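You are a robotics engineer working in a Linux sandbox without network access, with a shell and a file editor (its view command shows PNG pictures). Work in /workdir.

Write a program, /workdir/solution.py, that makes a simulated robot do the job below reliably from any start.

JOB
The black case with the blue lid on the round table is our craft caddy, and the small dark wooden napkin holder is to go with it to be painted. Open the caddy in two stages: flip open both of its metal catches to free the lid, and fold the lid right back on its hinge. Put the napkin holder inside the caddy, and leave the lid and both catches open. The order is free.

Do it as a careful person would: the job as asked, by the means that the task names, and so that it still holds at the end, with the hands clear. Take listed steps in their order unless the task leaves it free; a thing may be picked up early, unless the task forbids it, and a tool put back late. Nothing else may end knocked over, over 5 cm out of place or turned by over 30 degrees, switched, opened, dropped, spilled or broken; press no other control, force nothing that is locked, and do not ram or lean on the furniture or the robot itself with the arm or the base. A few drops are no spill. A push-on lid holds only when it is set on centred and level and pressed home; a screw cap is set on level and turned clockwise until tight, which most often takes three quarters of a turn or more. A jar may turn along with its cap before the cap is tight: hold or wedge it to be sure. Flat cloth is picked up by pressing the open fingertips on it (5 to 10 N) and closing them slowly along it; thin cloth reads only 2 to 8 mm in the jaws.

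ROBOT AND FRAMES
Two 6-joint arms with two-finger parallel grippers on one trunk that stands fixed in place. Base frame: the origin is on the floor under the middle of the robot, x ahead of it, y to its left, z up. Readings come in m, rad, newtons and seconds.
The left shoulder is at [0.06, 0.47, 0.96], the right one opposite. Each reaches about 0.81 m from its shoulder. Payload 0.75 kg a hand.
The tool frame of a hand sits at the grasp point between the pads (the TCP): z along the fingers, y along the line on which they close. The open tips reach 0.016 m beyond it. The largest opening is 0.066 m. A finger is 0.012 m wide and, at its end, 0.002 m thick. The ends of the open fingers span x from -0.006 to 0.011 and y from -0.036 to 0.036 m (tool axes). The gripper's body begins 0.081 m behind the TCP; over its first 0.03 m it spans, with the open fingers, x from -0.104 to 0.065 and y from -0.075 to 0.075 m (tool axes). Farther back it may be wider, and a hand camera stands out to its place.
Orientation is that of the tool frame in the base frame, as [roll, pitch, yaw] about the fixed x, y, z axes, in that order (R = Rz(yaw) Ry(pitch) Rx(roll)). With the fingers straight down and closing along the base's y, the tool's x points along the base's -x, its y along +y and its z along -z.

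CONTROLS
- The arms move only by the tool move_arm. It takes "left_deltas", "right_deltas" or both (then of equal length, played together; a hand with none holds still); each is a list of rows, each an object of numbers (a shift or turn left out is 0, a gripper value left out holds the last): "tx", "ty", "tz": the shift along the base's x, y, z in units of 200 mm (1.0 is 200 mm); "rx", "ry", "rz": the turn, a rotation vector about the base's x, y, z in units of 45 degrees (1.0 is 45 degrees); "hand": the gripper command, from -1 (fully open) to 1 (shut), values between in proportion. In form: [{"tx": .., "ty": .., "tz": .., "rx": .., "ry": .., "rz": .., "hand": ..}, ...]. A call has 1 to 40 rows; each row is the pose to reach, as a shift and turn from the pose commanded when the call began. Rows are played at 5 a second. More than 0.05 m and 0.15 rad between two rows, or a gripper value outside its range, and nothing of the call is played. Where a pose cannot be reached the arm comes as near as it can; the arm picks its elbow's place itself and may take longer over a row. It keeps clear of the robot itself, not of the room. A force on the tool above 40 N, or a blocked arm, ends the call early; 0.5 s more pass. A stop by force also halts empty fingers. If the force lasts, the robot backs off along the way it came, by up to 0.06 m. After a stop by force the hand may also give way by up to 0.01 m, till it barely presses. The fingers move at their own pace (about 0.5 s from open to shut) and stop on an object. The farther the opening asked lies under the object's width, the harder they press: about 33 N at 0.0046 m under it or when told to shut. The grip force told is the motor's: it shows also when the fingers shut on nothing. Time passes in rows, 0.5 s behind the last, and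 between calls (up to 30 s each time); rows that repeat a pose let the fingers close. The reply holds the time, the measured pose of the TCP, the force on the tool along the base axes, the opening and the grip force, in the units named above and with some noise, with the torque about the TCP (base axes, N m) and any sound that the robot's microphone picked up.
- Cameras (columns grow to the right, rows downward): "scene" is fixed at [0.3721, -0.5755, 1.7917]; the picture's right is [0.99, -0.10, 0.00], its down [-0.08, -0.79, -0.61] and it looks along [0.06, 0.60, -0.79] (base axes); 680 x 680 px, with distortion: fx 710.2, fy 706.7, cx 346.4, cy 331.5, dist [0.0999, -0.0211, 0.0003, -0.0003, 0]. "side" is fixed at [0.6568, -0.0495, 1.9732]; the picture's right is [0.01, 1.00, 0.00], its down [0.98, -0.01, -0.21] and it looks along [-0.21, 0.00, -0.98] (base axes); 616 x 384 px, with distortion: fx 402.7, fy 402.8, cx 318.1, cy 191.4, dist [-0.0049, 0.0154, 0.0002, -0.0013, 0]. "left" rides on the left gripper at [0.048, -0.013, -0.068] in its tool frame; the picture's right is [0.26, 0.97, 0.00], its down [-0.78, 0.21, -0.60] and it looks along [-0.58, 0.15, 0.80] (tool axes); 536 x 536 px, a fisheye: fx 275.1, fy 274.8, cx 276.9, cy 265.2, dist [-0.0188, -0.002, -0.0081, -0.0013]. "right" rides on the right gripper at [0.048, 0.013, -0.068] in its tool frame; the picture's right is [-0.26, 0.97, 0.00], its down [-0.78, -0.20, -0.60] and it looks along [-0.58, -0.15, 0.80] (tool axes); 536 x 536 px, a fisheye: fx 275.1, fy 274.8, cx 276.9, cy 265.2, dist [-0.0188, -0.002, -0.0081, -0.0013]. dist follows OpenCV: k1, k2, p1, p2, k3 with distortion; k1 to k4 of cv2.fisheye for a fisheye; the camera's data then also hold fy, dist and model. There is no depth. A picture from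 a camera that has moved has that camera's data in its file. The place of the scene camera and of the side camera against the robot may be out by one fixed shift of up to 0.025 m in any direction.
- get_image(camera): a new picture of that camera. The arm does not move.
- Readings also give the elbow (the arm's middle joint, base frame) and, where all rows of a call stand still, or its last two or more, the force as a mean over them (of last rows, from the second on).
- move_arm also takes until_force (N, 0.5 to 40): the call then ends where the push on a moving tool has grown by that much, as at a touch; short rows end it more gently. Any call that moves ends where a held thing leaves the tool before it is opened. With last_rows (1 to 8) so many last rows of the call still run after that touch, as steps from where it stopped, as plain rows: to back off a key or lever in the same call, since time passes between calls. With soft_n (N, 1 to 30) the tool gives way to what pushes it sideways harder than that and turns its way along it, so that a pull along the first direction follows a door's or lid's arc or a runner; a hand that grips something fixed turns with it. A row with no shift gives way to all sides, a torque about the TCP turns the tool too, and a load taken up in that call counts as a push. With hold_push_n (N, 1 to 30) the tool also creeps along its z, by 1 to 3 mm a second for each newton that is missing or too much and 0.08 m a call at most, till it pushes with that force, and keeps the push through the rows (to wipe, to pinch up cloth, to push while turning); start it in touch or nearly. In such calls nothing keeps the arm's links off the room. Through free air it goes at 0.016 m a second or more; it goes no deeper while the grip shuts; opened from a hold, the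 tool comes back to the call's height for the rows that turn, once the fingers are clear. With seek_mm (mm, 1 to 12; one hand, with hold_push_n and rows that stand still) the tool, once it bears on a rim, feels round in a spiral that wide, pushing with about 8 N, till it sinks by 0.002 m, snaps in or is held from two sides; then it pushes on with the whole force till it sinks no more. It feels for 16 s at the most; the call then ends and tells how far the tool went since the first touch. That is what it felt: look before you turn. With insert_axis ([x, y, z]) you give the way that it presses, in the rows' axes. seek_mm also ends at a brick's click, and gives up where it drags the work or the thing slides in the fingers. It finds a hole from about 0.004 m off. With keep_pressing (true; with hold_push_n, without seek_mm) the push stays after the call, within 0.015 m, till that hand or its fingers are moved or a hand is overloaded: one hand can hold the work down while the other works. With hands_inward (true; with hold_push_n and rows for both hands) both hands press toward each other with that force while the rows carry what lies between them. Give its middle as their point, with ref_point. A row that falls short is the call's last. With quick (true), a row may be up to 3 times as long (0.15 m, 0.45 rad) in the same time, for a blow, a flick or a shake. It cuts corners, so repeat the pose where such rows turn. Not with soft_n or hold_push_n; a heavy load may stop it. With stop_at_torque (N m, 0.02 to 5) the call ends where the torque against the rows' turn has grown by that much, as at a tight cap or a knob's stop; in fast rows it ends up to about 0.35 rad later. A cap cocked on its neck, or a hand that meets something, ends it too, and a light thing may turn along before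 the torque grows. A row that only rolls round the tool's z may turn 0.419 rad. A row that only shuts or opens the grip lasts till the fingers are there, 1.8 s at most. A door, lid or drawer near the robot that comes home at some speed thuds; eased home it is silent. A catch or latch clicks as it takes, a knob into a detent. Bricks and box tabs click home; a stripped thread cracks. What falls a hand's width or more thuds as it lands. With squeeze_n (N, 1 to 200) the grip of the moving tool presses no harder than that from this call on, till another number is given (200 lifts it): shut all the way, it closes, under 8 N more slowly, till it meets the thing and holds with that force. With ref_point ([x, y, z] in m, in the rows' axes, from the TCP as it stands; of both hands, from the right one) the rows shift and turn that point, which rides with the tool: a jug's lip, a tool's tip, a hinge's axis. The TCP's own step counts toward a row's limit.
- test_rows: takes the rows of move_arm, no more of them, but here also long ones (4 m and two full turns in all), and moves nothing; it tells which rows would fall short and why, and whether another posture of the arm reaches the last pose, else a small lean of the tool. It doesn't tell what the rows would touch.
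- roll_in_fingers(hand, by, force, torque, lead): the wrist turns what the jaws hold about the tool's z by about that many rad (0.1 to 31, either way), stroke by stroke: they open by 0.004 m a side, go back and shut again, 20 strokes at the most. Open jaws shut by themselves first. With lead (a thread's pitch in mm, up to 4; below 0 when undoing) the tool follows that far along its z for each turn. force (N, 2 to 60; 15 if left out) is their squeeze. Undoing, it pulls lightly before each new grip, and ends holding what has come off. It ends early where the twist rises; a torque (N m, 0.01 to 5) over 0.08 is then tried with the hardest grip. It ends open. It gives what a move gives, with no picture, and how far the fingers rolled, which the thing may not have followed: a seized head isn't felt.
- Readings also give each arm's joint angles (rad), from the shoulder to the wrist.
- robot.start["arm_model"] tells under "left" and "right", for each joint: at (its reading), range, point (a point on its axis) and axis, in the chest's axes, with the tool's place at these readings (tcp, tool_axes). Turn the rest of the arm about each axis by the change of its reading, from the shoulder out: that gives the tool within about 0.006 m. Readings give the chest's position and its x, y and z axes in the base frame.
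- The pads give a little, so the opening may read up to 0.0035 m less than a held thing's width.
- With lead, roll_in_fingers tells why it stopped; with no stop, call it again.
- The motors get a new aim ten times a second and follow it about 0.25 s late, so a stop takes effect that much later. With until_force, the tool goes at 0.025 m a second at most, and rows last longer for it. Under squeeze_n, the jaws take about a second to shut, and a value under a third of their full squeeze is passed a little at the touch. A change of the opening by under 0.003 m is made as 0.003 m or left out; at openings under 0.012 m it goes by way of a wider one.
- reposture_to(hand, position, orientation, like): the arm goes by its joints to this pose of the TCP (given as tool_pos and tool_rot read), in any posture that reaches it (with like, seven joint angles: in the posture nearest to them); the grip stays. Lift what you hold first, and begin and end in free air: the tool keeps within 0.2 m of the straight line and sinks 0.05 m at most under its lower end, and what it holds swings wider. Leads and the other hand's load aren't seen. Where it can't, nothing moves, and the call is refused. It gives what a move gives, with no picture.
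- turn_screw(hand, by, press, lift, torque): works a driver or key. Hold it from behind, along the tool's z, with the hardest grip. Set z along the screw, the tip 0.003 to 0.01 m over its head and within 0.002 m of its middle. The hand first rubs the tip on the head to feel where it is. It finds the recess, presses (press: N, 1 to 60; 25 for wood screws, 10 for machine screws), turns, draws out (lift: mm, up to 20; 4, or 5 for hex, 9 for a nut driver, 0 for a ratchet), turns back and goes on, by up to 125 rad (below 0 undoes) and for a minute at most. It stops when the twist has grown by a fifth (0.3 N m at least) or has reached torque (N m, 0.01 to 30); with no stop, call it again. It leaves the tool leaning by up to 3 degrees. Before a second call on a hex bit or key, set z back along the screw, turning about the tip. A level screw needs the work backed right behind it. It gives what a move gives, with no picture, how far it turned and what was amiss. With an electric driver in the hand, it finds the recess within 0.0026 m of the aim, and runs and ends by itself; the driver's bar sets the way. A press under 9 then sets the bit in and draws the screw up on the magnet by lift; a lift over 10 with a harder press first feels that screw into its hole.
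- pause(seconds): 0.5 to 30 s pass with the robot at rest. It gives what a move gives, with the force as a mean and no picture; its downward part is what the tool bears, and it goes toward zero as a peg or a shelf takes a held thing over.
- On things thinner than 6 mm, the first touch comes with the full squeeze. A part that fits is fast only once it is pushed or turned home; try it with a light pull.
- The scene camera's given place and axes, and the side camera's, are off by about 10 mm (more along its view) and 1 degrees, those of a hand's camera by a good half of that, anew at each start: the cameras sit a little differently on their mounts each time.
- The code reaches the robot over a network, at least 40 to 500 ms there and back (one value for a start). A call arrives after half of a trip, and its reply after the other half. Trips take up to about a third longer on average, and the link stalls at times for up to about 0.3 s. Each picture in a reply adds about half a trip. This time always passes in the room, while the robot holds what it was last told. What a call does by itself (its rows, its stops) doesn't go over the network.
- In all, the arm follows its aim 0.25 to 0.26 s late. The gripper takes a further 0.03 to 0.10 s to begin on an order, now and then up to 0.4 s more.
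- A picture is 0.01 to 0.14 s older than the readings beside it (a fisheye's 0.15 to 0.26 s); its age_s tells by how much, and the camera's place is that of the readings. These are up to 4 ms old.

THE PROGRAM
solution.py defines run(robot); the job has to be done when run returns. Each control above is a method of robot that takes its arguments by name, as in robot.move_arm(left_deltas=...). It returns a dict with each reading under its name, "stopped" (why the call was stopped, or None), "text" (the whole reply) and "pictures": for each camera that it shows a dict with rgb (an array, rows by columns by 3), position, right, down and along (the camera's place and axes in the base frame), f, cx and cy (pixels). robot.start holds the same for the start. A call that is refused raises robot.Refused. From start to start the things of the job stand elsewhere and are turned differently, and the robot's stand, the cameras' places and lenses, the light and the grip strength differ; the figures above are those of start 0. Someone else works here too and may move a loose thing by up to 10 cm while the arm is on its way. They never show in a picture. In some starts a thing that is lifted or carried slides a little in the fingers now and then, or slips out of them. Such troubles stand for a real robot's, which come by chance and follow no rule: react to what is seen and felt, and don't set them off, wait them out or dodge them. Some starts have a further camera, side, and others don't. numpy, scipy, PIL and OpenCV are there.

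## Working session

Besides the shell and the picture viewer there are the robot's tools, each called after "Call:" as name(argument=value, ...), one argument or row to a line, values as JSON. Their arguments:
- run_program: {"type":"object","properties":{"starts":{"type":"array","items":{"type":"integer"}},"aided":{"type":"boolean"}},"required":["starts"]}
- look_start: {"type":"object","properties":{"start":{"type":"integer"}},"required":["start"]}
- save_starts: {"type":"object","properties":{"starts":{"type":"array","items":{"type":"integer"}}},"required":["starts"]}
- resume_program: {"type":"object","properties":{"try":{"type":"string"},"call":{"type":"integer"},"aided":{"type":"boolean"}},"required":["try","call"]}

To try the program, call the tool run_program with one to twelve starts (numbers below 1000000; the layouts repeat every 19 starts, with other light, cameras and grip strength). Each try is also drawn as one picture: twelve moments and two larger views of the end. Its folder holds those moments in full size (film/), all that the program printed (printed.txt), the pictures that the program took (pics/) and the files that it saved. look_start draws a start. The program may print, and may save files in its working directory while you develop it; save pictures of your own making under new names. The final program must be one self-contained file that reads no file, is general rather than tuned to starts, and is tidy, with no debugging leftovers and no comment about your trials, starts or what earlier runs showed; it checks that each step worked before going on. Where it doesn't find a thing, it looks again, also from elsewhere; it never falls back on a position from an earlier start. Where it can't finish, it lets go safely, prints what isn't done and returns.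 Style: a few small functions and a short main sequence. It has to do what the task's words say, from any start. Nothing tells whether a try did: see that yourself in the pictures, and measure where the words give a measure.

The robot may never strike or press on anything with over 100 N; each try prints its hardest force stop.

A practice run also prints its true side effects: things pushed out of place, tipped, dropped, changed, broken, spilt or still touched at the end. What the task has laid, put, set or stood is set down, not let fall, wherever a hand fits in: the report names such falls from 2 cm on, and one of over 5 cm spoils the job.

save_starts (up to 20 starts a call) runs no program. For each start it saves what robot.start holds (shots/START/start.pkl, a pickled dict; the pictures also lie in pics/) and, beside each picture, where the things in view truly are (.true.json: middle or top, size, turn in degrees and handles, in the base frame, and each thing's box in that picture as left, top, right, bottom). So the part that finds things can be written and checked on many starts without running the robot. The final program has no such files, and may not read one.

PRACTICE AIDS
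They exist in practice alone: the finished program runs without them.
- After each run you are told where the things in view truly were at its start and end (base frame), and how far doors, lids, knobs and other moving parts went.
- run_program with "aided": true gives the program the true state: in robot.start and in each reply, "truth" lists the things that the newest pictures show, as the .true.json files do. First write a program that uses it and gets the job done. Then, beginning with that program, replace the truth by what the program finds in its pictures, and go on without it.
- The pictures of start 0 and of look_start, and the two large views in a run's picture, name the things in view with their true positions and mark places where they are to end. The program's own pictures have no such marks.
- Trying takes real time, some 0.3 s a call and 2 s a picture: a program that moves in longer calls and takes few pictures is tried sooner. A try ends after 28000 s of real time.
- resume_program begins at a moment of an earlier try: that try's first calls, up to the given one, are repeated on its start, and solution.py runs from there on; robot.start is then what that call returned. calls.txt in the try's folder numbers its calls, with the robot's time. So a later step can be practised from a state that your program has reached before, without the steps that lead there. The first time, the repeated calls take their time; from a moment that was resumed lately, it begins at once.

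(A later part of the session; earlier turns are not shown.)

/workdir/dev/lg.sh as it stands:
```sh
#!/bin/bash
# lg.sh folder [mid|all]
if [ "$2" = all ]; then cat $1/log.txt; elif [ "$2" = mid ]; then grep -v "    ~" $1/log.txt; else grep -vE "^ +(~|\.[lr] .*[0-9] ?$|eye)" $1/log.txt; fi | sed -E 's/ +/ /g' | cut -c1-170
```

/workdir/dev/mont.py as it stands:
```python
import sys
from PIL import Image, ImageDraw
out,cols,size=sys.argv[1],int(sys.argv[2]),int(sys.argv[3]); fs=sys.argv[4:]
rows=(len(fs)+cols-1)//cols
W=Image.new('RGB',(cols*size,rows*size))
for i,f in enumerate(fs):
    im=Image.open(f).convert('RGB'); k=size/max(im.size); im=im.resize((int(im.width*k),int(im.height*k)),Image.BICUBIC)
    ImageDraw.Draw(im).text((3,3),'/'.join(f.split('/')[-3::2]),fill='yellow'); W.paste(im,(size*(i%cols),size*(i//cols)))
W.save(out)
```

Call:
run_program(
  starts=[336,335,328,338,327,320],
  aided=true,
)

```text
start 336: the program ran to its end; ended at 594 s after 222 calls; force stops 0; side effects: none; picture: runs/052_start336/film.png
truly, at the start (base frame, m): left catch of the tool box middle [0.384, 0.051, 0.987], turned to -0.0 degrees (shut 0.0, open 95.0); right catch of the tool box middle [0.508, -0.136, 0.987], turned to -0.0 degrees (shut 0.0, open 95.0); tool box lid middle [0.538, 0.018, 0.997], turned to -0.0 degrees (shut 0.0, open 105.0); napkin holder middle [0.569, 0.329, 0.867], turned 118.0 degrees; tool box middle [0.539, 0.019, 0.891], turned -56.0 degrees; blue reel of thread middle [0.5, -0.325, 0.85], turned 90.0 degrees
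truly, at the end (base frame, m): left catch of the tool box middle [0.321, 0.06, 0.93], turned to 95.0 degrees (shut 0.0, open 95.0); right catch of the tool box middle [0.402, -0.149, 0.93], turned to 95.0 degrees (shut 0.0, open 95.0); tool box lid middle [0.678, 0.078, 1.047], turned to 105.0 degrees (shut 0.0, open 105.0); napkin holder middle [0.4, 0.238, 0.855], turned 112.0 degrees; tool box middle [0.515, 0.015, 0.891], turned -69.0 degrees
truly, parts that move: left catch of the tool box turns from 0 (shut) to 95 (open) degrees: -0 at the start, -0 to 95 on the way, 95 at the end; right catch of the tool box turns from 0 (shut) to 95 (open) degrees: -0 at the start, -0 to 95 on the way, 95 at the end; tool box lid turns from 0 (shut) to 105 (open) degrees: -0 at the start, -0 to 105 on the way, 105 at the end
Setback: the napkin holder slipped out of the fingers.
Setback: the fingers missed the napkin holder.
Setback: the fingers missed the napkin holder.
Setback: the fingers missed the napkin holder.
Setback: the fingers missed the napkin holder.
Setback: the fingers missed the napkin holder.
Setback: the fingers missed the napkin holder.
Setback: the fingers missed the napkin holder.
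Not done: the napkin holder is not in the caddy.

start 335: the program ran to its end; ended at 300 s after 118 calls; force stops 0; side effects: none; picture: runs/052_start335/film.png
truly, at the start (base frame, m): left catch of the tool box middle [0.412, 0.116, 0.987], turned to -0.0 degrees (shut 0.0, open 95.0); right catch of the tool box middle [0.369, -0.104, 0.987], turned to -0.0 degrees (shut 0.0, open 95.0); tool box lid middle [0.499, -0.016, 0.997], turned to -0.0 degrees (shut 0.0, open 105.0); napkin holder middle [0.484, 0.289, 0.867], turned 15.0 degrees; tool box middle [0.5, -0.016, 0.891], turned -101.0 degrees; blue reel of thread middle [0.461, -0.4, 0.85], turned 90.0 degrees
truly, at the end (base frame, m): left catch of the tool box middle [0.376, 0.125, 0.93], turned to 95.0 degrees (shut 0.0, open 95.0); right catch of the tool box middle [0.33, -0.094, 0.93], turned to 95.0 degrees (shut 0.0, open 95.0); tool box lid middle [0.685, -0.055, 1.047], turned to 105.0 degrees (shut 0.0, open 105.0); napkin holder middle [0.542, -0.001, 0.871], turned -71.0 degrees; tool box middle [0.514, -0.019, 0.891], turned -102.0 degrees
truly, parts that move: left catch of the tool box turns from 0 (shut) to 95 (open) degrees: -0 at the start, -0 to 95 on the way, 95 at the end; right catch of the tool box turns from 0 (shut) to 95 (open) degrees: -0 at the start, -0 to 95 on the way, 95 at the end; tool box lid turns from 0 (shut) to 105 (open) degrees: -0 at the start, -0 to 105 on the way, 105 at the end
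Setback: the napkin holder slipped out of the fingers.

start 328: the program ran to its end; ended at 372 s after 146 calls; force stops 0; side effects: none; picture: runs/052_start328/film.png
truly, at the start (base frame, m): left catch of the tool box middle [0.622, 0.175, 0.987], turned to -0.0 degrees (shut 0.0, open 95.0); right catch of the tool box middle [0.399, 0.158, 0.987], turned to -0.0 degrees (shut 0.0, open 95.0); tool box lid middle [0.519, 0.056, 0.997], turned to -0.0 degrees (shut 0.0, open 105.0); napkin holder middle [0.48, 0.302, 0.867], turned 37.0 degrees; tool box middle [0.519, 0.055, 0.891], turned -176.0 degrees; blue reel of thread middle [0.464, -0.4, 0.85], turned 90.0 degrees
truly, at the end (base frame, m): left catch of the tool box middle [0.637, 0.191, 0.93], turned to 95.0 degrees (shut 0.0, open 95.0); right catch of the tool box middle [0.414, 0.211, 0.93], turned to 95.0 degrees (shut 0.0, open 95.0); tool box lid middle [0.495, -0.137, 1.047], turned to 105.0 degrees (shut 0.0, open 105.0); napkin holder middle [0.434, 0.041, 0.871], turned -5.0 degrees; tool box middle [0.51, 0.037, 0.891], turned 175.0 degrees
truly, parts that move: left catch of the tool box turns from 0 (shut) to 95 (open) degrees: -0 at the start, -0 to 95 on the way, 95 at the end; right catch of the tool box turns from 0 (shut) to 95 (open) degrees: -0 at the start, -0 to 95 on the way, 95 at the end; tool box lid turns from 0 (shut) to 105 (open) degrees: -0 at the start, -0 to 105 on the way, 105 at the end
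Setback: the napkin holder slipped out of the fingers.

start 338: the program ran to its end; ended at 318 s after 143 calls; force stops 0; side effects: none; picture: runs/052_start338/film.png
truly, at the start (base frame, m): left catch of the tool box middle [0.52, -0.121, 0.987], turned to -0.0 degrees (shut 0.0, open 95.0); right catch of the tool box middle [0.533, -0.345, 0.987], turned to -0.0 degrees (shut 0.0, open 95.0); tool box lid middle [0.637, -0.226, 0.997], turned to -0.0 degrees (shut 0.0, open 105.0); napkin holder middle [0.423, 0.143, 0.867], turned 110.0 degrees; tool box middle [0.638, -0.226, 0.891], turned -87.0 degrees; blue reel of thread middle [0.5, -0.564, 0.85], turned 90.0 degrees; table window left curtain middle [0.603, 0.716, 1.288], slid to 0.0 (shut 0.0, open 0.2)
truly, at the end (base frame, m): left catch of the tool box middle [0.472, -0.123, 0.93], turned to 95.0 degrees (shut 0.0, open 95.0); right catch of the tool box middle [0.487, -0.347, 0.93], turned to 95.0 degrees (shut 0.0, open 95.0); tool box lid middle [0.817, -0.212, 1.047], turned to 105.0 degrees (shut 0.0, open 105.0); napkin holder middle [0.664, -0.223, 0.871], turned 63.0 degrees; tool box middle [0.643, -0.224, 0.891], turned -86.0 degrees; table window left curtain middle [0.603, 0.716, 1.288], slid to 0.0 (shut 0.0, open 0.2)
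truly, parts that move: left catch of the tool box turns from 0 (shut) to 95 (open) degrees: -0 at the start, -0 to 95 on the way, 95 at the end; right catch of the tool box turns from 0 (shut) to 95 (open) degrees: -0 at the start, -0 to 95 on the way, 95 at the end; tool box lid turns from 0 (shut) to 105 (open) degrees: -0 at the start, -0 to 105 on the way, 105 at the end; table window left curtain slides from 0 (shut) to 200 (open) mm: 0 at the start, 0 to 0 on the way, 0 at the end
Setback: the fingers missed the napkin holder.
Setback: the napkin holder slipped out of the fingers.

start 327: the program ran to its end; ended at 430 s after 143 calls; force stops 0; side effects: none; picture: runs/052_start327/film.png
truly, at the start (base frame, m): left catch of the tool box middle [0.375, -0.217, 0.987], turned to -0.0 degrees (shut 0.0, open 95.0); right catch of the tool box middle [0.568, -0.33, 0.987], turned to -0.0 degrees (shut 0.0, open 95.0); tool box lid middle [0.527, -0.178, 0.997], turned to -0.0 degrees (shut 0.0, open 105.0); napkin holder middle [0.506, 0.264, 0.867], turned -47.0 degrees; tool box middle [0.528, -0.177, 0.891], turned -30.0 degrees; blue reel of thread middle [0.457, -0.4, 0.85], turned 90.0 degrees
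truly, at the end (base frame, m): left catch of the tool box middle [0.366, -0.248, 0.93], turned to 95.0 degrees (shut 0.0, open 95.0); right catch of the tool box middle [0.559, -0.361, 0.93], turned to 95.0 degrees (shut 0.0, open 95.0); tool box lid middle [0.634, -0.012, 1.047], turned to 105.0 degrees (shut 0.0, open 105.0); napkin holder middle [0.55, -0.164, 0.871], turned 165.0 degrees; tool box middle [0.545, -0.163, 0.891], turned -30.0 degrees
truly, parts that move: left catch of the tool box turns from 0 (shut) to 95 (open) degrees: -0 at the start, -0 to 95 on the way, 95 at the end; right catch of the tool box turns from 0 (shut) to 95 (open) degrees: -0 at the start, -0 to 95 on the way, 95 at the end; tool box lid turns from 0 (shut) to 105 (open) degrees: -0 at the start, -0 to 105 on the way, 105 at the end
Setback: the napkin holder slipped out of the fingers.

start 320: the program ran to its end; ended at 440 s after 172 calls; force stops 0; side effects: none; picture: runs/052_start320/film.png
truly, at the start (base frame, m): left catch of the tool box middle [0.601, -0.047, 0.987], turned to -0.0 degrees (shut 0.0, open 95.0); right catch of the tool box middle [0.378, -0.056, 0.987], turned to -0.0 degrees (shut 0.0, open 95.0); tool box lid middle [0.494, -0.162, 0.997], turned to -0.0 degrees (shut 0.0, open 105.0); napkin holder middle [0.548, 0.33, 0.867], turned 4.0 degrees; tool box middle [0.494, -0.163, 0.891], turned -178.0 degrees; blue reel of thread middle [0.5, -0.415, 0.85], turned 90.0 degrees
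truly, at the end (base frame, m): left catch of the tool box middle [0.602, 0.006, 0.93], turned to 95.0 degrees (shut 0.0, open 95.0); right catch of the tool box middle [0.378, -0.004, 0.93], turned to 95.0 degrees (shut 0.0, open 95.0); tool box lid middle [0.505, -0.338, 1.047], turned to 105.0 degrees (shut 0.0, open 105.0); napkin holder middle [0.504, -0.185, 0.871], turned -177.0 degrees; tool box middle [0.497, -0.163, 0.891], turned -177.0 degrees
truly, parts that move: left catch of the tool box turns from 0 (shut) to 95 (open) degrees: -0 at the start, -0 to 95 on the way, 95 at the end; right catch of the tool box turns from 0 (shut) to 95 (open) degrees: -0 at the start, -0 to 95 on the way, 95 at the end; tool box lid turns from 0 (shut) to 105 (open) degrees: -0 at the start, -0 to 105 on the way, 105 at the end
Setback: the napkin holder slipped out of the fingers.
```

```bash
cd /workdir/dev; R=/workdir/runs/052_start336; ./lg.sh $R mid | awk '/DROP/,0' | sed 's/TRUE.*nap/nap/' | head -44 | cut -c1-110; ./py mont.py /tmp/m1.png 3 500 $(ls $R/ov1[2-9]*_{near,fall}.jpg | sort | sed -n '3,5p')
```

```text
 DROP row 4
PRINT Setback: the napkin holder slipped out of the fingers.
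 track m0.84 (0.511,0.013,-70) away 26 nap[0.467, 0.314, 0.855]105.0/90
 .l #116 n5 tip[-292 78 187] F[10 -1 -4] w0.0 d0.460 
 .l #118 n21 tip[-114 11 156] F[-14 8 -2] w66.0 d0.501 
 fallen #119 m0.30 at [484 88 834] [387 11 876] [ 0. -0. 1.] [0.467, 0.314, 0.855]105.0/90
 .l #120 n30 tip[-508 -66 454] F[ 3 -2 -7] w66.0 d0.517 
 .r #121 n34 tip[ 93 -20 157] F[-17 -13 -4] w65.8 d0.531 
 fallen #122 m0.44 at [537 -62 834] [ 512 -109 860] [0.1 1. 0. ] [0.467, 0.314, 0.855]105.0/90
 .r #123 n34 tip[ 377 -381 456] F[ 2 2 -9] w65.8 d0.522 
 .l #125 n25 tip[-281 78 154] F[-1 1 5] w66.0 d0.515 
 fallen #126 m0.91 at [460 296 830] [467 311 857] [-0. 1. 0.] [0.467, 0.314, 0.855]105.0/90
== pick_holder #126
 pick 8.2 left -45
 .l #127 n25 tip[-366 117 118] F[-8 -1 2] w66.0 d0.533 
 nearby #128 m0.75 [ 2.6 2.2 -0.6] [ 1.3 -0.4 0. ] nap[0.467, 0.314, 0.855]105.0/90
 .l #129 n7 tip[-356 107 60] F[-22 -5 5] w39.8 d0.550 
 .l #130 n4 tip[-330 77 53] F[20 6 -5] w39.8 d0.526 
 .l #131 n5 tip[-322 66 52] F[19 7 -3] w21.9 d0.516 
 .l #132 n3 tip[-321 66 53] F[20 7 -2] w0.0 d0.516 
 .l #133 n3 tip[-321 66 52] F[4 0 1] w26.0 d0.516 
 .l #134 n3 tip[-355 107 58] F[-21 -5 5] w26.0 d0.551 
PRINT Setback: the fingers missed the napkin holder.
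 track m0.84 (0.511,0.013,-70) away 26 nap[0.45, 0.279, 0.855]115.0/90
 .l #136 n9 tip[-328 97 82] F[24 2 -4] w26.0 d0.541 
 .l #137 n17 tip[-292 89 154] F[22 -1 2] w66.0 d0.520 
 fallen #138 m0.66 at [467 311 830] [451 276 857] [ 0. 1. -0.] [0.45, 0.279, 0.855]115.0/90
== pick_holder #138
 pick 14.5 left 30
 .l #140 n48 tip[-315 -26 125] F[10 -6 -2] w66.0 d0.319 
 nearby #141 m0.72 [-2.3 0.3 2.2] [-0.5 -0.4 -0.9] nap[0.45, 0.279, 0.855]115.0/90
 .l #142 n6 tip[-312 -22 72] F[2 1 8] w40.0 d0.211 
 .l #143 n4 tip[-295 14 50] F[-8 6 6] w40.0 d0.238 
 .l #144 n4 tip[-290 26 43] F[-9 4 6] w22.1 d0.248 
 .l #145 n3 tip[-289 33 51] F[-5 6 10] w12.9 d0.251 
 > left hand out of reach, approached as far as the arm can: row 1 (row 1: the arm can't take that pose from t
 .l #146 n3 tip[-288 36 58] F[-2 0 0] w26.0 d0.253 short
 .l #147 n3 tip[-288 36 58] F[0 0 0] w26.0 d0.253 
 .l #148 n4 tip[-313 -28 58] F[ 8 -8 -13] w26.0 d0.206 
PRINT Setback: the fingers missed the napkin holder.
 track m0.84 (0.511,0.013,-70) away 26 nap[0.454, 0.283, 0.855]110.0/90
 .l #150 n5 tip[-310 -32 67] F[ 2 2 -11] w26.0 d0.208 
 .l #153 n43 tip[-264 64 152] F[-18 3 -4] w66.0 d0.512 
 fallen #154 m0.91 at [451 276 830] [454 280 857] [-0. 1. 0.] [0.454, 0.283, 0.855]110.0/90
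```

View /tmp/m1.png

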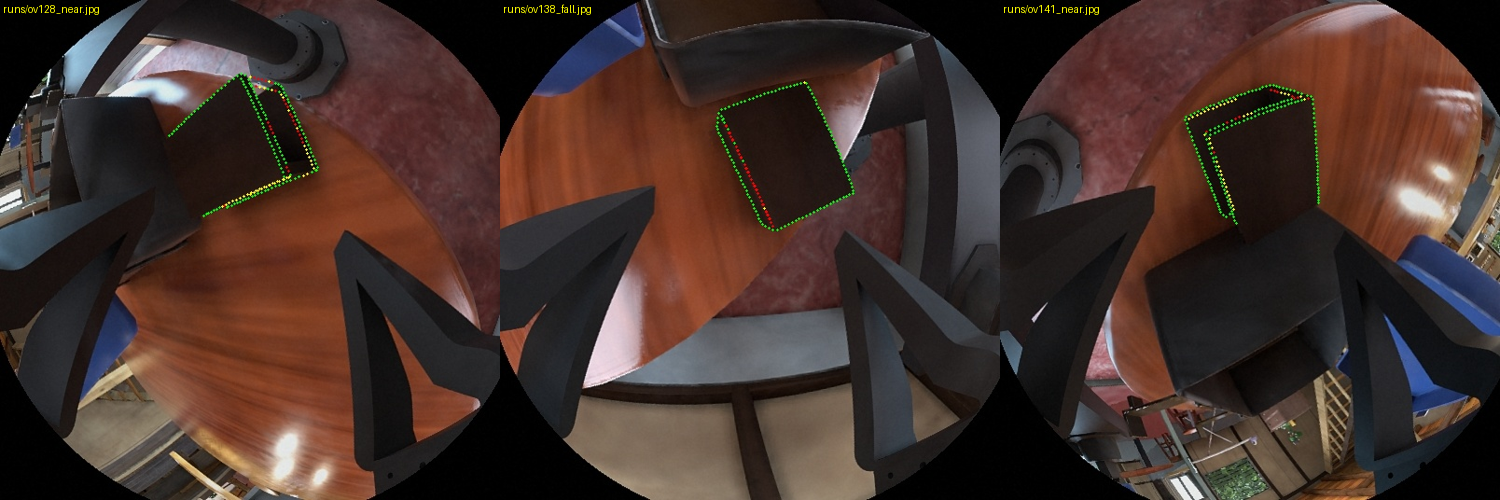

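```bash
cd /workdir; ls; wc -l src/*.py; cat dev/mk.sh; ls runs | tail -20
```

```text
dev
final_047.py
pics
runs
shots
solution.py
src
src_020
src_021
src_027
src_029
src_038
src_044
src_047
start0
summ.py
view
   97 src/1_geometry.py
  307 src/2_models.py
  543 src/3_planning.py
  202 src/4_arm.py
  579 src/5_job.py
 1728 total
#!/bin/bash
cd /workdir; cat src/[0-9]*.py > solution.py; [ "$1" = final ] || cat dev/wrap.py >> solution.py; python -c "import solution"
050_start359
050_start378
051_start333
051_start334
051_start335
051_start336
051_start337
051_start338
051_start339
051_start344
051_start345
051_start347
051_start397
051_start416
052_start320
052_start327
052_start328
052_start335
052_start336
052_start338
```

```bash
cd /workdir; cat src/5_job.py
```

```text
# ---------------------------------------------------------------- what is known of the table

LOOKOUTS = list(grid([0.52], (0.28, 0.05, -0.4), [TABLE]))


class Table(Scene):
    """The things on the table as they were last seen, and the arms that work on them."""

    def __init__(self, robot):
        super().__init__()
        self.robot = robot
        self.arms = {side: Arm(robot, side) for side in SHOULDER}
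        self.cameras, self.touched = {}, False
        self.picked_at, self.at_work, self.attempt = None, None, 0

    def carrier(self):
        return next((arm for arm in self.arms.values() if arm.load is not None), None)

    def free_sides(self):
        return [side for side, arm in self.arms.items() if arm.load is None]

    def catches_far_first(self):
        return sorted(CATCHES, key=lambda u: -apply(self.caddy, u * U)[0])

    def park(self, side):
        arm, goal = self.arms[side], links(side, PARKED)[1]
        if apart(arm.tool(), goal)[0] > 0.05:
            arm.travel(goal, self.blocks(), WIDE if arm.load is None else None)

    def withdraw(self):
        for side in SHOULDER:
            self.park(side)

    def bring(self, side, goal, opening=None, height=0.04):
        """Get the other arm out of the way and bring this one to the goal."""
        self.park(OTHER[side])
        self.arms[side].travel(goal, self.blocks(height), opening)
        return self.arms[side]

    def overlook(self, point, sides=()):
        """Bring the empty hand that does it most easily to where it looks down on the point."""
        plans = [plan_view(self, side, self.arms[side].eye, point) for side in sides or self.free_sides()]
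        plan = feasible(min(plans, key=lambda p: p.cost), "a good place to look from")
        return self.bring(plan.side, plan.path[0], WIDE)

    def fixed_picture(self, name):
        picture = Picture(self.robot.get_image(camera=name)["pictures"][name])
        picture.pose = self.cameras.get(name, picture.pose)
        return picture

    def views(self, points=()):
        """Pictures from the fixed cameras, then of the points from a hand; each with how far off things may seem."""
        for name in self.cameras:
            yield self.fixed_picture(name), ON_TABLE
        for point in points:
            yield self.overlook(point).picture(), SEEN_FROM_HAND

    def survey(self):
        """Find the caddy, and set the fixed cameras right by it and by a hand's view of it."""
        fixed = sorted(set(self.robot.start["pictures"]) - set(SHOULDER))
        pictures = {name: self.fixed_picture(name) for name in fixed}
        seen = {name: T for name in pictures for T, match in [find_caddy(pictures[name])] if match > 0.5}
        self.caddy = level(next(iter(seen.values())) if seen else self.look_round())
        arm = self.overlook(apply(self.caddy, LID_TOP * UP))
        self.register(arm, 0.056, spread(0, 0, 0.015, 0.03, 0.03, 0))
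        error = arm.offset * [1, 1, 0]
        arm.offset = arm.offset - error
        self.caddy = self.home = shift(-error) @ self.caddy
        self.cameras = {name: self.caddy @ inv(T) @ pictures[name].pose
                        for name, T in seen.items() if apart(T, self.caddy)[1] < 15}
        for name, picture in pictures.items():
            picture.pose = self.cameras.get(name, picture.pose)
        pictures.update({side: Picture(self.robot.start["pictures"][side]) for side in SHOULDER})
        self.clutter = [p for picture in pictures.values() for p in find_clutter(self.behind_caddy(picture))]

    def look_round(self):
        for y in (-0.2, 0.1):
            T, match = find_caddy(self.overlook(np.array([0.55, y, TABLE + LID_TOP])).picture())
            if match > 0.4:
                return T
        raise Setback("the caddy is not to be seen")

    def register(self, arm, reach=0.016, caddy_slack=0, least=0.3):
        """Learn from the hand's view of the caddy where the hand truly is. Returns the picture."""
        picture = arm.picture()
        tool, slack = arm.tool(), arm.slack() + caddy_slack
        T = picture.search("blue", self.shape(), self.caddy, slides(reach, 0.008), 8)
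        T, match = picture.fit("blue", self.shape(), T, slack, shift(apply(tool, TIP)), shifted=(T - self.caddy)[:3, 3])
        if match < least:
            raise Setback("the hand doesn't see the caddy where it should be")
        arm.correct(self.caddy @ inv(T) @ tool, slack)
        picture.pose = self.caddy @ inv(T) @ picture.pose
        return picture

    def spot_caddy(self, picture, slack):
        """Where the picture shows the caddy, or None."""
        fits = [picture.fit("blue", self.shape(), self.caddy, slack, reaches=(12, 8, 5, 4, 3))]
        moves = slides(0.152, 0.008, (-12, -6, 0, 6, 12), self.caddy[:3, 3])
        T = picture.search("blue", self.shape(), self.caddy, moves, 5)
        fits += [picture.fit("blue", self.shape(), T, slack, reaches=(12, 8, 5, 4, 3))]
        T, match = max(fits, key=lambda f: f[1])
        return level(T) if match > 0.45 else None

    def glance(self):
        """Where a fixed camera shows the caddy; where it is expected if an arm hides it."""
        return next((T for view in self.views() if (T := self.spot_caddy(*view)) is not None), self.caddy)

    def track(self):
        """See where the caddy stands now. Till the robot has touched it, a move gives it a new home."""
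        for picture, slack in self.views([apply(self.caddy, RIM * UP)]):
            T = self.spot_caddy(picture, slack)
            if T is not None:
                if not self.touched and apart(T, self.caddy)[0] > 0.02:
                    self.home = T
                self.caddy = T
                return
        raise Setback("the caddy is not to be seen")

    def approach(self, plan, what):
        """Bring the hand to the start of the plan, and make sure from there of where the caddy is."""
        empty = self.arms[feasible(plan, what).side].load is None
        arm = self.bring(plan.side, plan.path[0], WIDE if empty else None, 0.04 * empty)
        if (apart(self.glance(), self.caddy) > (0.015, 4)).any():
            raise Setback("the caddy has been moved")
        if not empty:
            arm.check_load()
        if self.lid == 0:
            self.register(arm)
        else:
            with suppress(Setback):
                self.register(arm, 0.024, least=0.55)
        self.touched, self.at_work = True, plan.side
        return arm

    def read_catch(self, arm, u):
        """See from the hand how much of the lid the hook still covers."""
        angles = (FREED, 12.0, 6.0, 0.0)
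        self.catches[u] = FREED
        picture = self.register(arm)
        shapes = [caddy_shape({**self.catches, u: a}, 0) for a in angles]
        points = grid(u + np.linspace(-0.012, 0.012, 7), np.linspace(-0.135, -0.078, 39), (0.15, 0.165, 0.183))
        self.catches[u] = angles[picture.votes(self.caddy, shapes, points).argmax()]

    def read_lid(self):
        angles = (0.0, 55.0, 65.0, 75.0, 85.0, LID_OPEN)
        on_lid = grid(np.linspace(-0.18, 0.18, 19), np.linspace(-0.09, 0.09, 10), [0.15])
        points = apply(lid_turn(angles), on_lid).reshape(-1, 3)
        views = self.views(() if self.cameras else [apply(self.caddy, RIM * UP)])
        shapes = [caddy_shape(self.catches, a) for a in angles]
        self.lid = angles[sum(picture.votes(self.caddy, shapes, points) for picture, _ in views).argmax()]

    def behind_caddy(self, picture):
        """The picture, with the caddy noted as something that hides part of it."""
        picture.cover = picture.cover + placed(inv(picture.pose) @ self.caddy, self.shape(), IGNORED)
        return picture

    def find_holder(self):
        """See where the holder is now. Once a hand has had it, it may lie anywhere, and on any of its sides."""
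        for T in chain(self.standing_holders() if self.picked_at is None else (), self.lying_holders()):
            self.holder = T
            return
        raise Setback("the napkin holder is not to be seen")

    def standing_holders(self):
        near = [] if self.holder is None else [self.holder[:3, 3]]
        for picture, slack in self.views(near + LOOKOUTS):
            T, match = find_standing(self.behind_caddy(picture), self.caddy, slack)
            if match > 0.55:
                yield level(T)

    def lying_holders(self):
        for point in self.likely_spots():
            with suppress(Setback):
                picture = self.overlook(point).picture()
                T, match = find_lying(picture if self.in_caddy(point) else self.behind_caddy(picture), point)
                if match > 0.64:
                    yield T

    def likely_spots(self):
        """Points of the ground near which the holder may lie: where it was left, in the caddy, and at dark shapes."""
        if self.holder is not None:
            middle = apply(self.holder, HOLDER_MIDDLE)
            yield np.r_[middle[:2], TABLE + FLOOR * self.in_caddy(middle)]
        if self.picked_at is not None:
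            yield from filter(self.in_caddy, apply(self.caddy, grid((-0.08, 0.08), [0], [FLOOR])))
        self.withdraw()
        for picture, _ in self.views(LOOKOUTS):
            yield from (T[:3, 3] for T, _ in islice(dark_shapes(self.behind_caddy(picture), self.caddy), 1))

    def holder_stowed(self):
        self.find_holder()
        return self.in_caddy(apply(self.holder, HOLDER_MIDDLE))


# ---------------------------------------------------------------- sliding the caddy into reach and back

def take_handle(arm, path):
    """Come down astride the carrying handle till the fingertips touch the lid, and grip it."""
    arm.settle(path[1:2], 0.05)
    arm.press(path[2], 4)
    arm.clasp(PLATE, 0.032, path[1::-1], "the caddy's handle")


def take_lip(arm, path):
    arm.settle(path[1:2], 0.022)
    arm.move(path[2:3], step=0.006)
    arm.clasp(EMPTY, PLATE, path[1::-1], "the lid's lip")


def face_wall(arm, path):
    arm.settle(path[1:2], 0, within=0.004)
    arm.move(path[2:3], step=0.008)


def plan_slide(scene, target):
    """The easiest way to slide the caddy: a plan, and the function that takes hold."""
    ways = [(plan_haul, take_handle), (plan_tug, take_lip)] if scene.lid == 0 else [(plan_shove, face_wall)]
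    return min(((plan(scene, target), take_hold) for plan, take_hold in ways), key=lambda p: p[0].cost)


def slide_caddy(table, target):
    """Slide the caddy to the target; if it is gripped, go on by as much as it lags behind the soft arm."""
    plan, take_hold = plan_slide(table, target)
    arm = table.approach(plan, "the caddy")
    take_hold(arm, plan.path)
    goal = shift(arm.above(plan.path[2]) * UP) @ plan.path[3]
    try:
        arm.move([goal], step=0.008)
        table.caddy = target
        lag = target @ inv(table.glance())
        if arm.width() > EMPTY and (apart(lag @ target, target) < (0.03, 12)).all():
            arm.move([lag @ goal], step=0.004)
    finally:
        if arm.width() > EMPTY:
            arm.grip(arm.width() + 0.028)
    arm.move([arm.tool() @ inv(plan.path[3]) @ plan.path[4]])
    table.track()
    if apart(table.caddy, target)[0] > 0.025:
        raise Setback("the caddy didn't come along")


def places_round(centre, radii, turns=(0,)):
    """Places for the caddy at the centre, and nearer to the robot."""
    ways = [0 * U] + [apply(spin(UP, angle), radius * U) for radius in radii for angle in range(100, 261, 20)]
    return [shift(way) @ centre @ spin(UP, turn) for turn in turns for way in ways]


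def make_reachable(table, cost_in, places):
    """Slide the caddy to one of the places if that makes the coming work much easier."""
    least, choice = cost_in(table, IMPOSSIBLE) - 3, None
    if least < 4:
        return
    for target in places:
        cost = (apart(target, table.home) / (0.03, 10)).sum() + crowding(table, target)
        if cost < least:
            cost += plan_slide(table, target)[0].cost / 2
        if cost < least:
            cost += cost_in(table.but(caddy=target), least - cost)
        if cost < least:
            least, choice = cost, target
    if choice is not None:
        slide_caddy(table, choice)


def return_caddy(table):
    table.track()
    for _ in range(2):
        if table.astray():
            slide_caddy(table, plan_return(table.but(holder=None))[1])
    if table.astray():
        raise Setback("the caddy isn't back in its place")


# ---------------------------------------------------------------- the catches

def land(arm, near, on_lid, inward, force):
    """Press the fingertips on the lid; land them anew if they skid inward."""
    nudge = 0
    for _ in range(3):
        arm.settle([shift(nudge * inward) @ near], 0)
        arm.press(shift(nudge * inward) @ on_lid, force)
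        skid = difference(arm.tool(), on_lid)[3:] @ inward
        if skid < 0.0025:
            return
        nudge -= min(skid, 0.003)


def unwedge(arm, caddy, on_lid):
    """Free a fingertip that is wedged at the hook's edge, by taking the hook along round its arc."""
    edge = np.array([0, HOOK_EDGE, LID_TOP])
    arc = apply(spin(U, np.arange(15, 91, 15), PIVOT), [edge])[:, 0] - edge
    arm.move(shift(arc @ caddy[:3, :3].T) @ on_lid, 0, step=0.012)
    arm.move([shift(0.08 * UP) @ arm.tool()])


def release_catch(table, u):
    """Press the fingertips on the lid behind the hook and spread them: one holds the caddy, one pushes the hook."""
    plan, inward = plan_release(table, u), table.caddy[:3, 1]
    arm = table.approach(plan, "a catch")
    above, near, on_lid = shift((0, 0.002, -0.002)[table.attempt % 3] * inward) @ plan.path
    land(arm, near, on_lid, inward, 20 if table.attempt else 16)
    arm.grip(*np.linspace(0.013, 0.055, 7), sink=0.0005)
    if 0.016 < arm.width() < 0.045:
        unwedge(arm, table.caddy, on_lid)
    arm.move([near, above])
    arm.grip(WIDE)
    table.track()
    table.read_catch(arm, u)
    if table.catches[u] < FREE:
        raise Setback("a catch stays shut")


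def fold_catch(table, u):
    """Push the freed catch out and down till the fingertip rests on it at its stop."""
    plan = plan_fold(table, u)
    arm = table.approach(plan, "a catch")
    arm.settle(plan.path[1:2], 0, within=0.004)
    arm.move(plan.path[2:-2], step=0.012)
    at_stop = 0.005 < arm.above(plan.path[-3]) < 0.05
    arm.settle([shift(0.03 * UP) @ arm.tool(), plan.path[-1]], within=0.01)
    arm.grip(WIDE)
    table.track()
    if table.lid == 0:
        table.read_catch(arm, u)
    if table.catches[u] < FREE or not at_stop:
        raise Setback("a catch isn't right open")
    table.catches[u] = CATCH_OPEN


def catch_cost(u, scene, limit):
    """How hard the work that is left on that catch would be, if that is under the limit."""
    cost = 1.5 * plan_release(scene, u).cost if scene.catches[u] < FREE else 0
    return max(cost, 1.5 * plan_fold(scene, u).cost) if cost < limit else cost


def open_catch(table, u):
    table.track()
    make_reachable(table, partial(catch_cost, u), places_round(table.caddy, np.linspace(0.025, 0.25, 10)))
    if table.catches[u] < FREE:
        release_catch(table, u)
    fold_catch(table, u)


# ---------------------------------------------------------------- the lid

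def swing_by_fingertips(arm, path):
    arm.settle(path[1:2], 0)
    arm.move(path[2:], step=0.012)


def swing_by_handle(arm, path):
    """Aim higher by as much as the lid holds the soft arm down. Past upright, let it down on the open fingertips."""
    take_handle(arm, path)
    try:
        ajar = shift(0.01 * UP) @ path[3]
        arm.move([ajar], step=0.012)
        arm.move(shift(np.outer((1, 0.7, 0.25, 0, 0), -arm.above(ajar) * UP)) @ path[4:-3], step=0.012)
    finally:
        arm.grip(0.045)
    arm.move(path[-3:], step=0.012)


def plan_lid(scene, sides):
    """The easier way to swing the lid: a plan, and the function that carries it out."""
    if scene.lid > 0:
        return plan_push(scene, sides), swing_by_fingertips
    ways = (plan_lip(scene, sides), swing_by_fingertips), (plan_handle(scene, sides), swing_by_handle)
    return min(ways, key=lambda p: p[0].cost)


def lid_first_cost(scene, limit):
    cost = plan_lid(scene, scene.free_sides())[0].cost
    if cost < limit and scene.holder is not None:
        cost += plan_pick(scene.but(lid=LID_OPEN), SHOULDER)[0] / 4
    return cost


def holder_first_cost(scene, limit):
    """How hard the rest is if one hand takes the holder out of the lid's way first; and that hand."""
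    options = [(IMPOSSIBLE, None)]
    for side in SHOULDER if scene.holder is not None and limit > 4 else ():
        cost = 4 + plan_lid(scene.but(holder=None), [OTHER[side]])[0].cost
        options.append((cost + plan_pick(scene, [side])[0] / 4 if cost < limit else cost, side))
    return min(options, key=lambda o: o[0])


def lid_cost(scene, limit):
    """How hard the rest of the job is with the caddy standing there, if that is under the limit."""
    back = 5.5 + plan_return(scene.but(lid=LID_OPEN, holder=None))[0] / 2 if scene.astray() else 0
    if back >= limit:
        return back
    cost = lid_first_cost(scene, limit - back)
    return back + min(cost, holder_first_cost(scene, min(cost, limit - back))[0])


def open_lid(table):
    if table.attempt:
        table.read_lid()
    table.track()
    if table.lid == LID_OPEN:
        return
    if table.carrier() is None:
        table.find_holder()
    if table.lid == 0:
        places = places_round(table.home, [0.026], (0, -14, 14)) + places_round(table.home, (0.06, 0.1))
        make_reachable(table, lid_cost, places)
    late = lid_first_cost(table, IMPOSSIBLE)
    early, side = holder_first_cost(table, late)
    if early < late:
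        pick_holder(table, [side])
    plan, swing = plan_lid(table, table.free_sides())
    swing(table.approach(plan, "the lid"), plan.path)
    table.lid = LID_OPEN
    table.park(plan.side)
    table.read_lid()
    table.track()
    if table.lid != LID_OPEN:
        raise Setback("the lid isn't right back")


# ---------------------------------------------------------------- the napkin holder

def take_plate(arm, holder, grip, slant=0):
    """Go in on the holder with that grip and shut the fingers; draw back if they miss."""
    before, halfway, on_plate = pick_path(holder, grip, slant)[1:]
    arm.settle([before], AJAR, within=0.003)
    arm.move([halfway], step=0.015)
    arm.move([on_plate], 0.022, step=0.006)
    arm.clasp(EMPTY, PLATE, [before], "the napkin holder")
    arm.load = inv(grip)


def pick_holder(table, sides):
    """Look at the holder from close by, and take it by one of its plates."""
    cost, side, grip, slant = plan_pick(table, sides)
    if cost == IMPOSSIBLE:
        raise Setback("the napkin holder is out of reach")
    arm = table.bring(side, pick_path(table.holder, grip, slant)[0], WIDE, height=0)
    T, match = find_nearby(table.behind_caddy(arm.picture()), HOLDER, table.holder, 0.015)
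    if match < 0.5:
        raise Setback("the napkin holder is not where it was")
    take_plate(arm, T, grip, slant)
    table.holder, table.picked_at = None, table.holder
    arm.move(feasible(plan_lift(table, side, arm.tool(), arm.load), "a way to lift the napkin holder").path, step=0.015)


def hand_over(table, giver, grip, stand):
    """Hold the holder out at stand, let the other hand look at it and take it with that grip, and draw back."""
    taker, given = table.arms[OTHER[giver.side]], stand @ inv(giver.load)
    table.bring(giver.side, given, height=0).check_load()
    blocks = table.but(holder=stand).blocks(0) + [(given, (-0.105, -0.06, -0.25), (0.065, 0.06, -0.06))]
    taker.travel(stand @ grip @ shift(-0.1 * UP), blocks, WIDE)
    shape = HOLDER + placed(inv(giver.load), finger_shape(giver.width()), IGNORED)
    T, match = find_nearby(taker.picture(), shape, giver.tool() @ giver.load, 0.024)
    if match < 0.65:
        giver.check_load()
    take_plate(taker, T if match > 0.45 else stand, grip)
    giver.load = None
    giver.grip(0.026)
    giver.move([given @ shift(-0.08 * UP)], step=0.02)
    taker.look_at_load()


def landing(tool, load, ground):
    """Poses near tool that bring the holder's lower end down on the ground, and then the other."""
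    holder = tool @ load
    ends = apply(holder, [-0.05 * U, 0.05 * U])
    tilt = np.degrees(np.arcsin(holder[2, 0]))
    arc = apply(spin(holder[:3, 1], np.linspace(0, tilt, 4), apply(tool, TIP)), ends[[ends[:, 2].argmin()]])[:, 0]
    return shift([*arc[-1, :2], ground] - arc) @ tool


def set_down(arm, path, ground, leeway):
    """Lower the holder along the path till it stands on the ground, at most leeway too high; let go and draw back.

    Returns the pose in which it was left."""
    try:
        arm.settle([path[0], shift(0.035 * UP) @ landing(path[2], arm.load, ground)[0]], step=0.02, within=0.004)
        for _ in range(3):
            arc = landing(path[2], arm.load, ground)
            arm.move(arc, step=0.01)
            arm.press(arc[-1], 5)
            arm.look_at_load()
            if apply(arm.tool() @ arm.load, [-0.05 * U, 0.05 * U])[:, 2].max() < ground + leeway:
                break
        else:
            raise Setback("the napkin holder doesn't get down to the ground")
        arm.move([shift(-0.002 * UP) @ arm.tool()])
        stand, arm.load = arm.tool() @ arm.load, None
        arm.grip(0.015, 0.026)
        return stand
    finally:
        arm.move([shift(0.05 * UP) @ arm.tool(), path[0]], step=0.02)


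def put_back(table):
    """Stand the holder on the table again if a hand has it."""
    if arm := table.carrier():
        plan = feasible(plan_put_back(table, arm.side, inv(arm.load), table.picked_at), "a free place on the table")
        table.bring(arm.side, plan.path[0], height=0)
        table.holder = set_down(arm, plan.path, TABLE, 0.015 + 0.005 * table.attempt)


def deliver(table):
    """Take the holder into the caddy, by way of the other hand if need be."""
    arm = table.carrier()
    arm.look_at_load()
    [(cost, grip, stand)] = plan_delivery(table, arm.side, arm.tool() @ arm.load, inv(arm.load)[None], PIVOTS)
    if cost == IMPOSSIBLE:
        put_back(table)
        raise Setback("the napkin holder has to be gripped anew")
    if grip is not None:
        hand_over(table, arm, grip, stand)
    arm = table.carrier()
    plan = plan_place(table, arm.side, inv(arm.load), PIVOTS)
    table.approach(plan, "the inside of the caddy")
    table.holder = set_down(arm, plan.path, TABLE + FLOOR, 0.013 + 0.003 * table.attempt)


def stow_holder(table):
    table.track()
    if table.carrier() is None:
        if table.holder_stowed():
            return
        pick_holder(table, SHOULDER)
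    deliver(table)
    if not table.holder_stowed():
        raise Setback("the napkin holder is not in the caddy")


# ---------------------------------------------------------------- the job

def look_over(table):
    table.survey()
    table.find_holder()


def check_catches(table):
    """Fold a catch down once more if the holder stood so close to it that it may have been nudged."""
    table.track()
    for u in CATCHES:
        if distance(apply(table.picked_at, HOLDER_POINTS), [table.catch_block(u)]).min() < 0.04:
            fold_catch(table, u)


def persist(table, attempts, step, *args):
    """Try the step till it works, and tell whether it did."""
    table.mishaps.clear()
    for attempt in range(attempts):
        table.attempt, table.at_work = attempt, None
        try:
            step(table, *args)
            return True
        except (Setback, table.robot.Refused) as setback:
            print(f"Setback: {setback}.")
            table.mishaps[table.at_work] += 1
    return False


def run(robot):
    table = Table(robot)
    if not persist(table, 3, look_over):
        print("Not done: all of the job, as the caddy and the napkin holder were not both found.")
    elif not all(persist(table, 7, open_catch, u) for u in table.catches_far_first()):
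        print("Not done: a catch, the lid and the napkin holder.")
    elif not persist(table, 6, open_lid):
        print("Not done: the lid and the napkin holder.")
    elif not persist(table, 8, stow_holder):
        print("Not done: the napkin holder is not in the caddy.")
    elif not persist(table, 3, check_catches):
        print("Not made sure: that both catches are still right open.")
    if not persist(table, 4, put_back):
        print("Not done: a hand still has the napkin holder, as there is no safe place to let go of it.")
    if table.home is not None and not persist(table, 5, return_caddy):
        print("Not done: the caddy is not back in its place.")
    if not persist(table, 4, Table.withdraw):
        print("Not done: the hands are not clear.")
```

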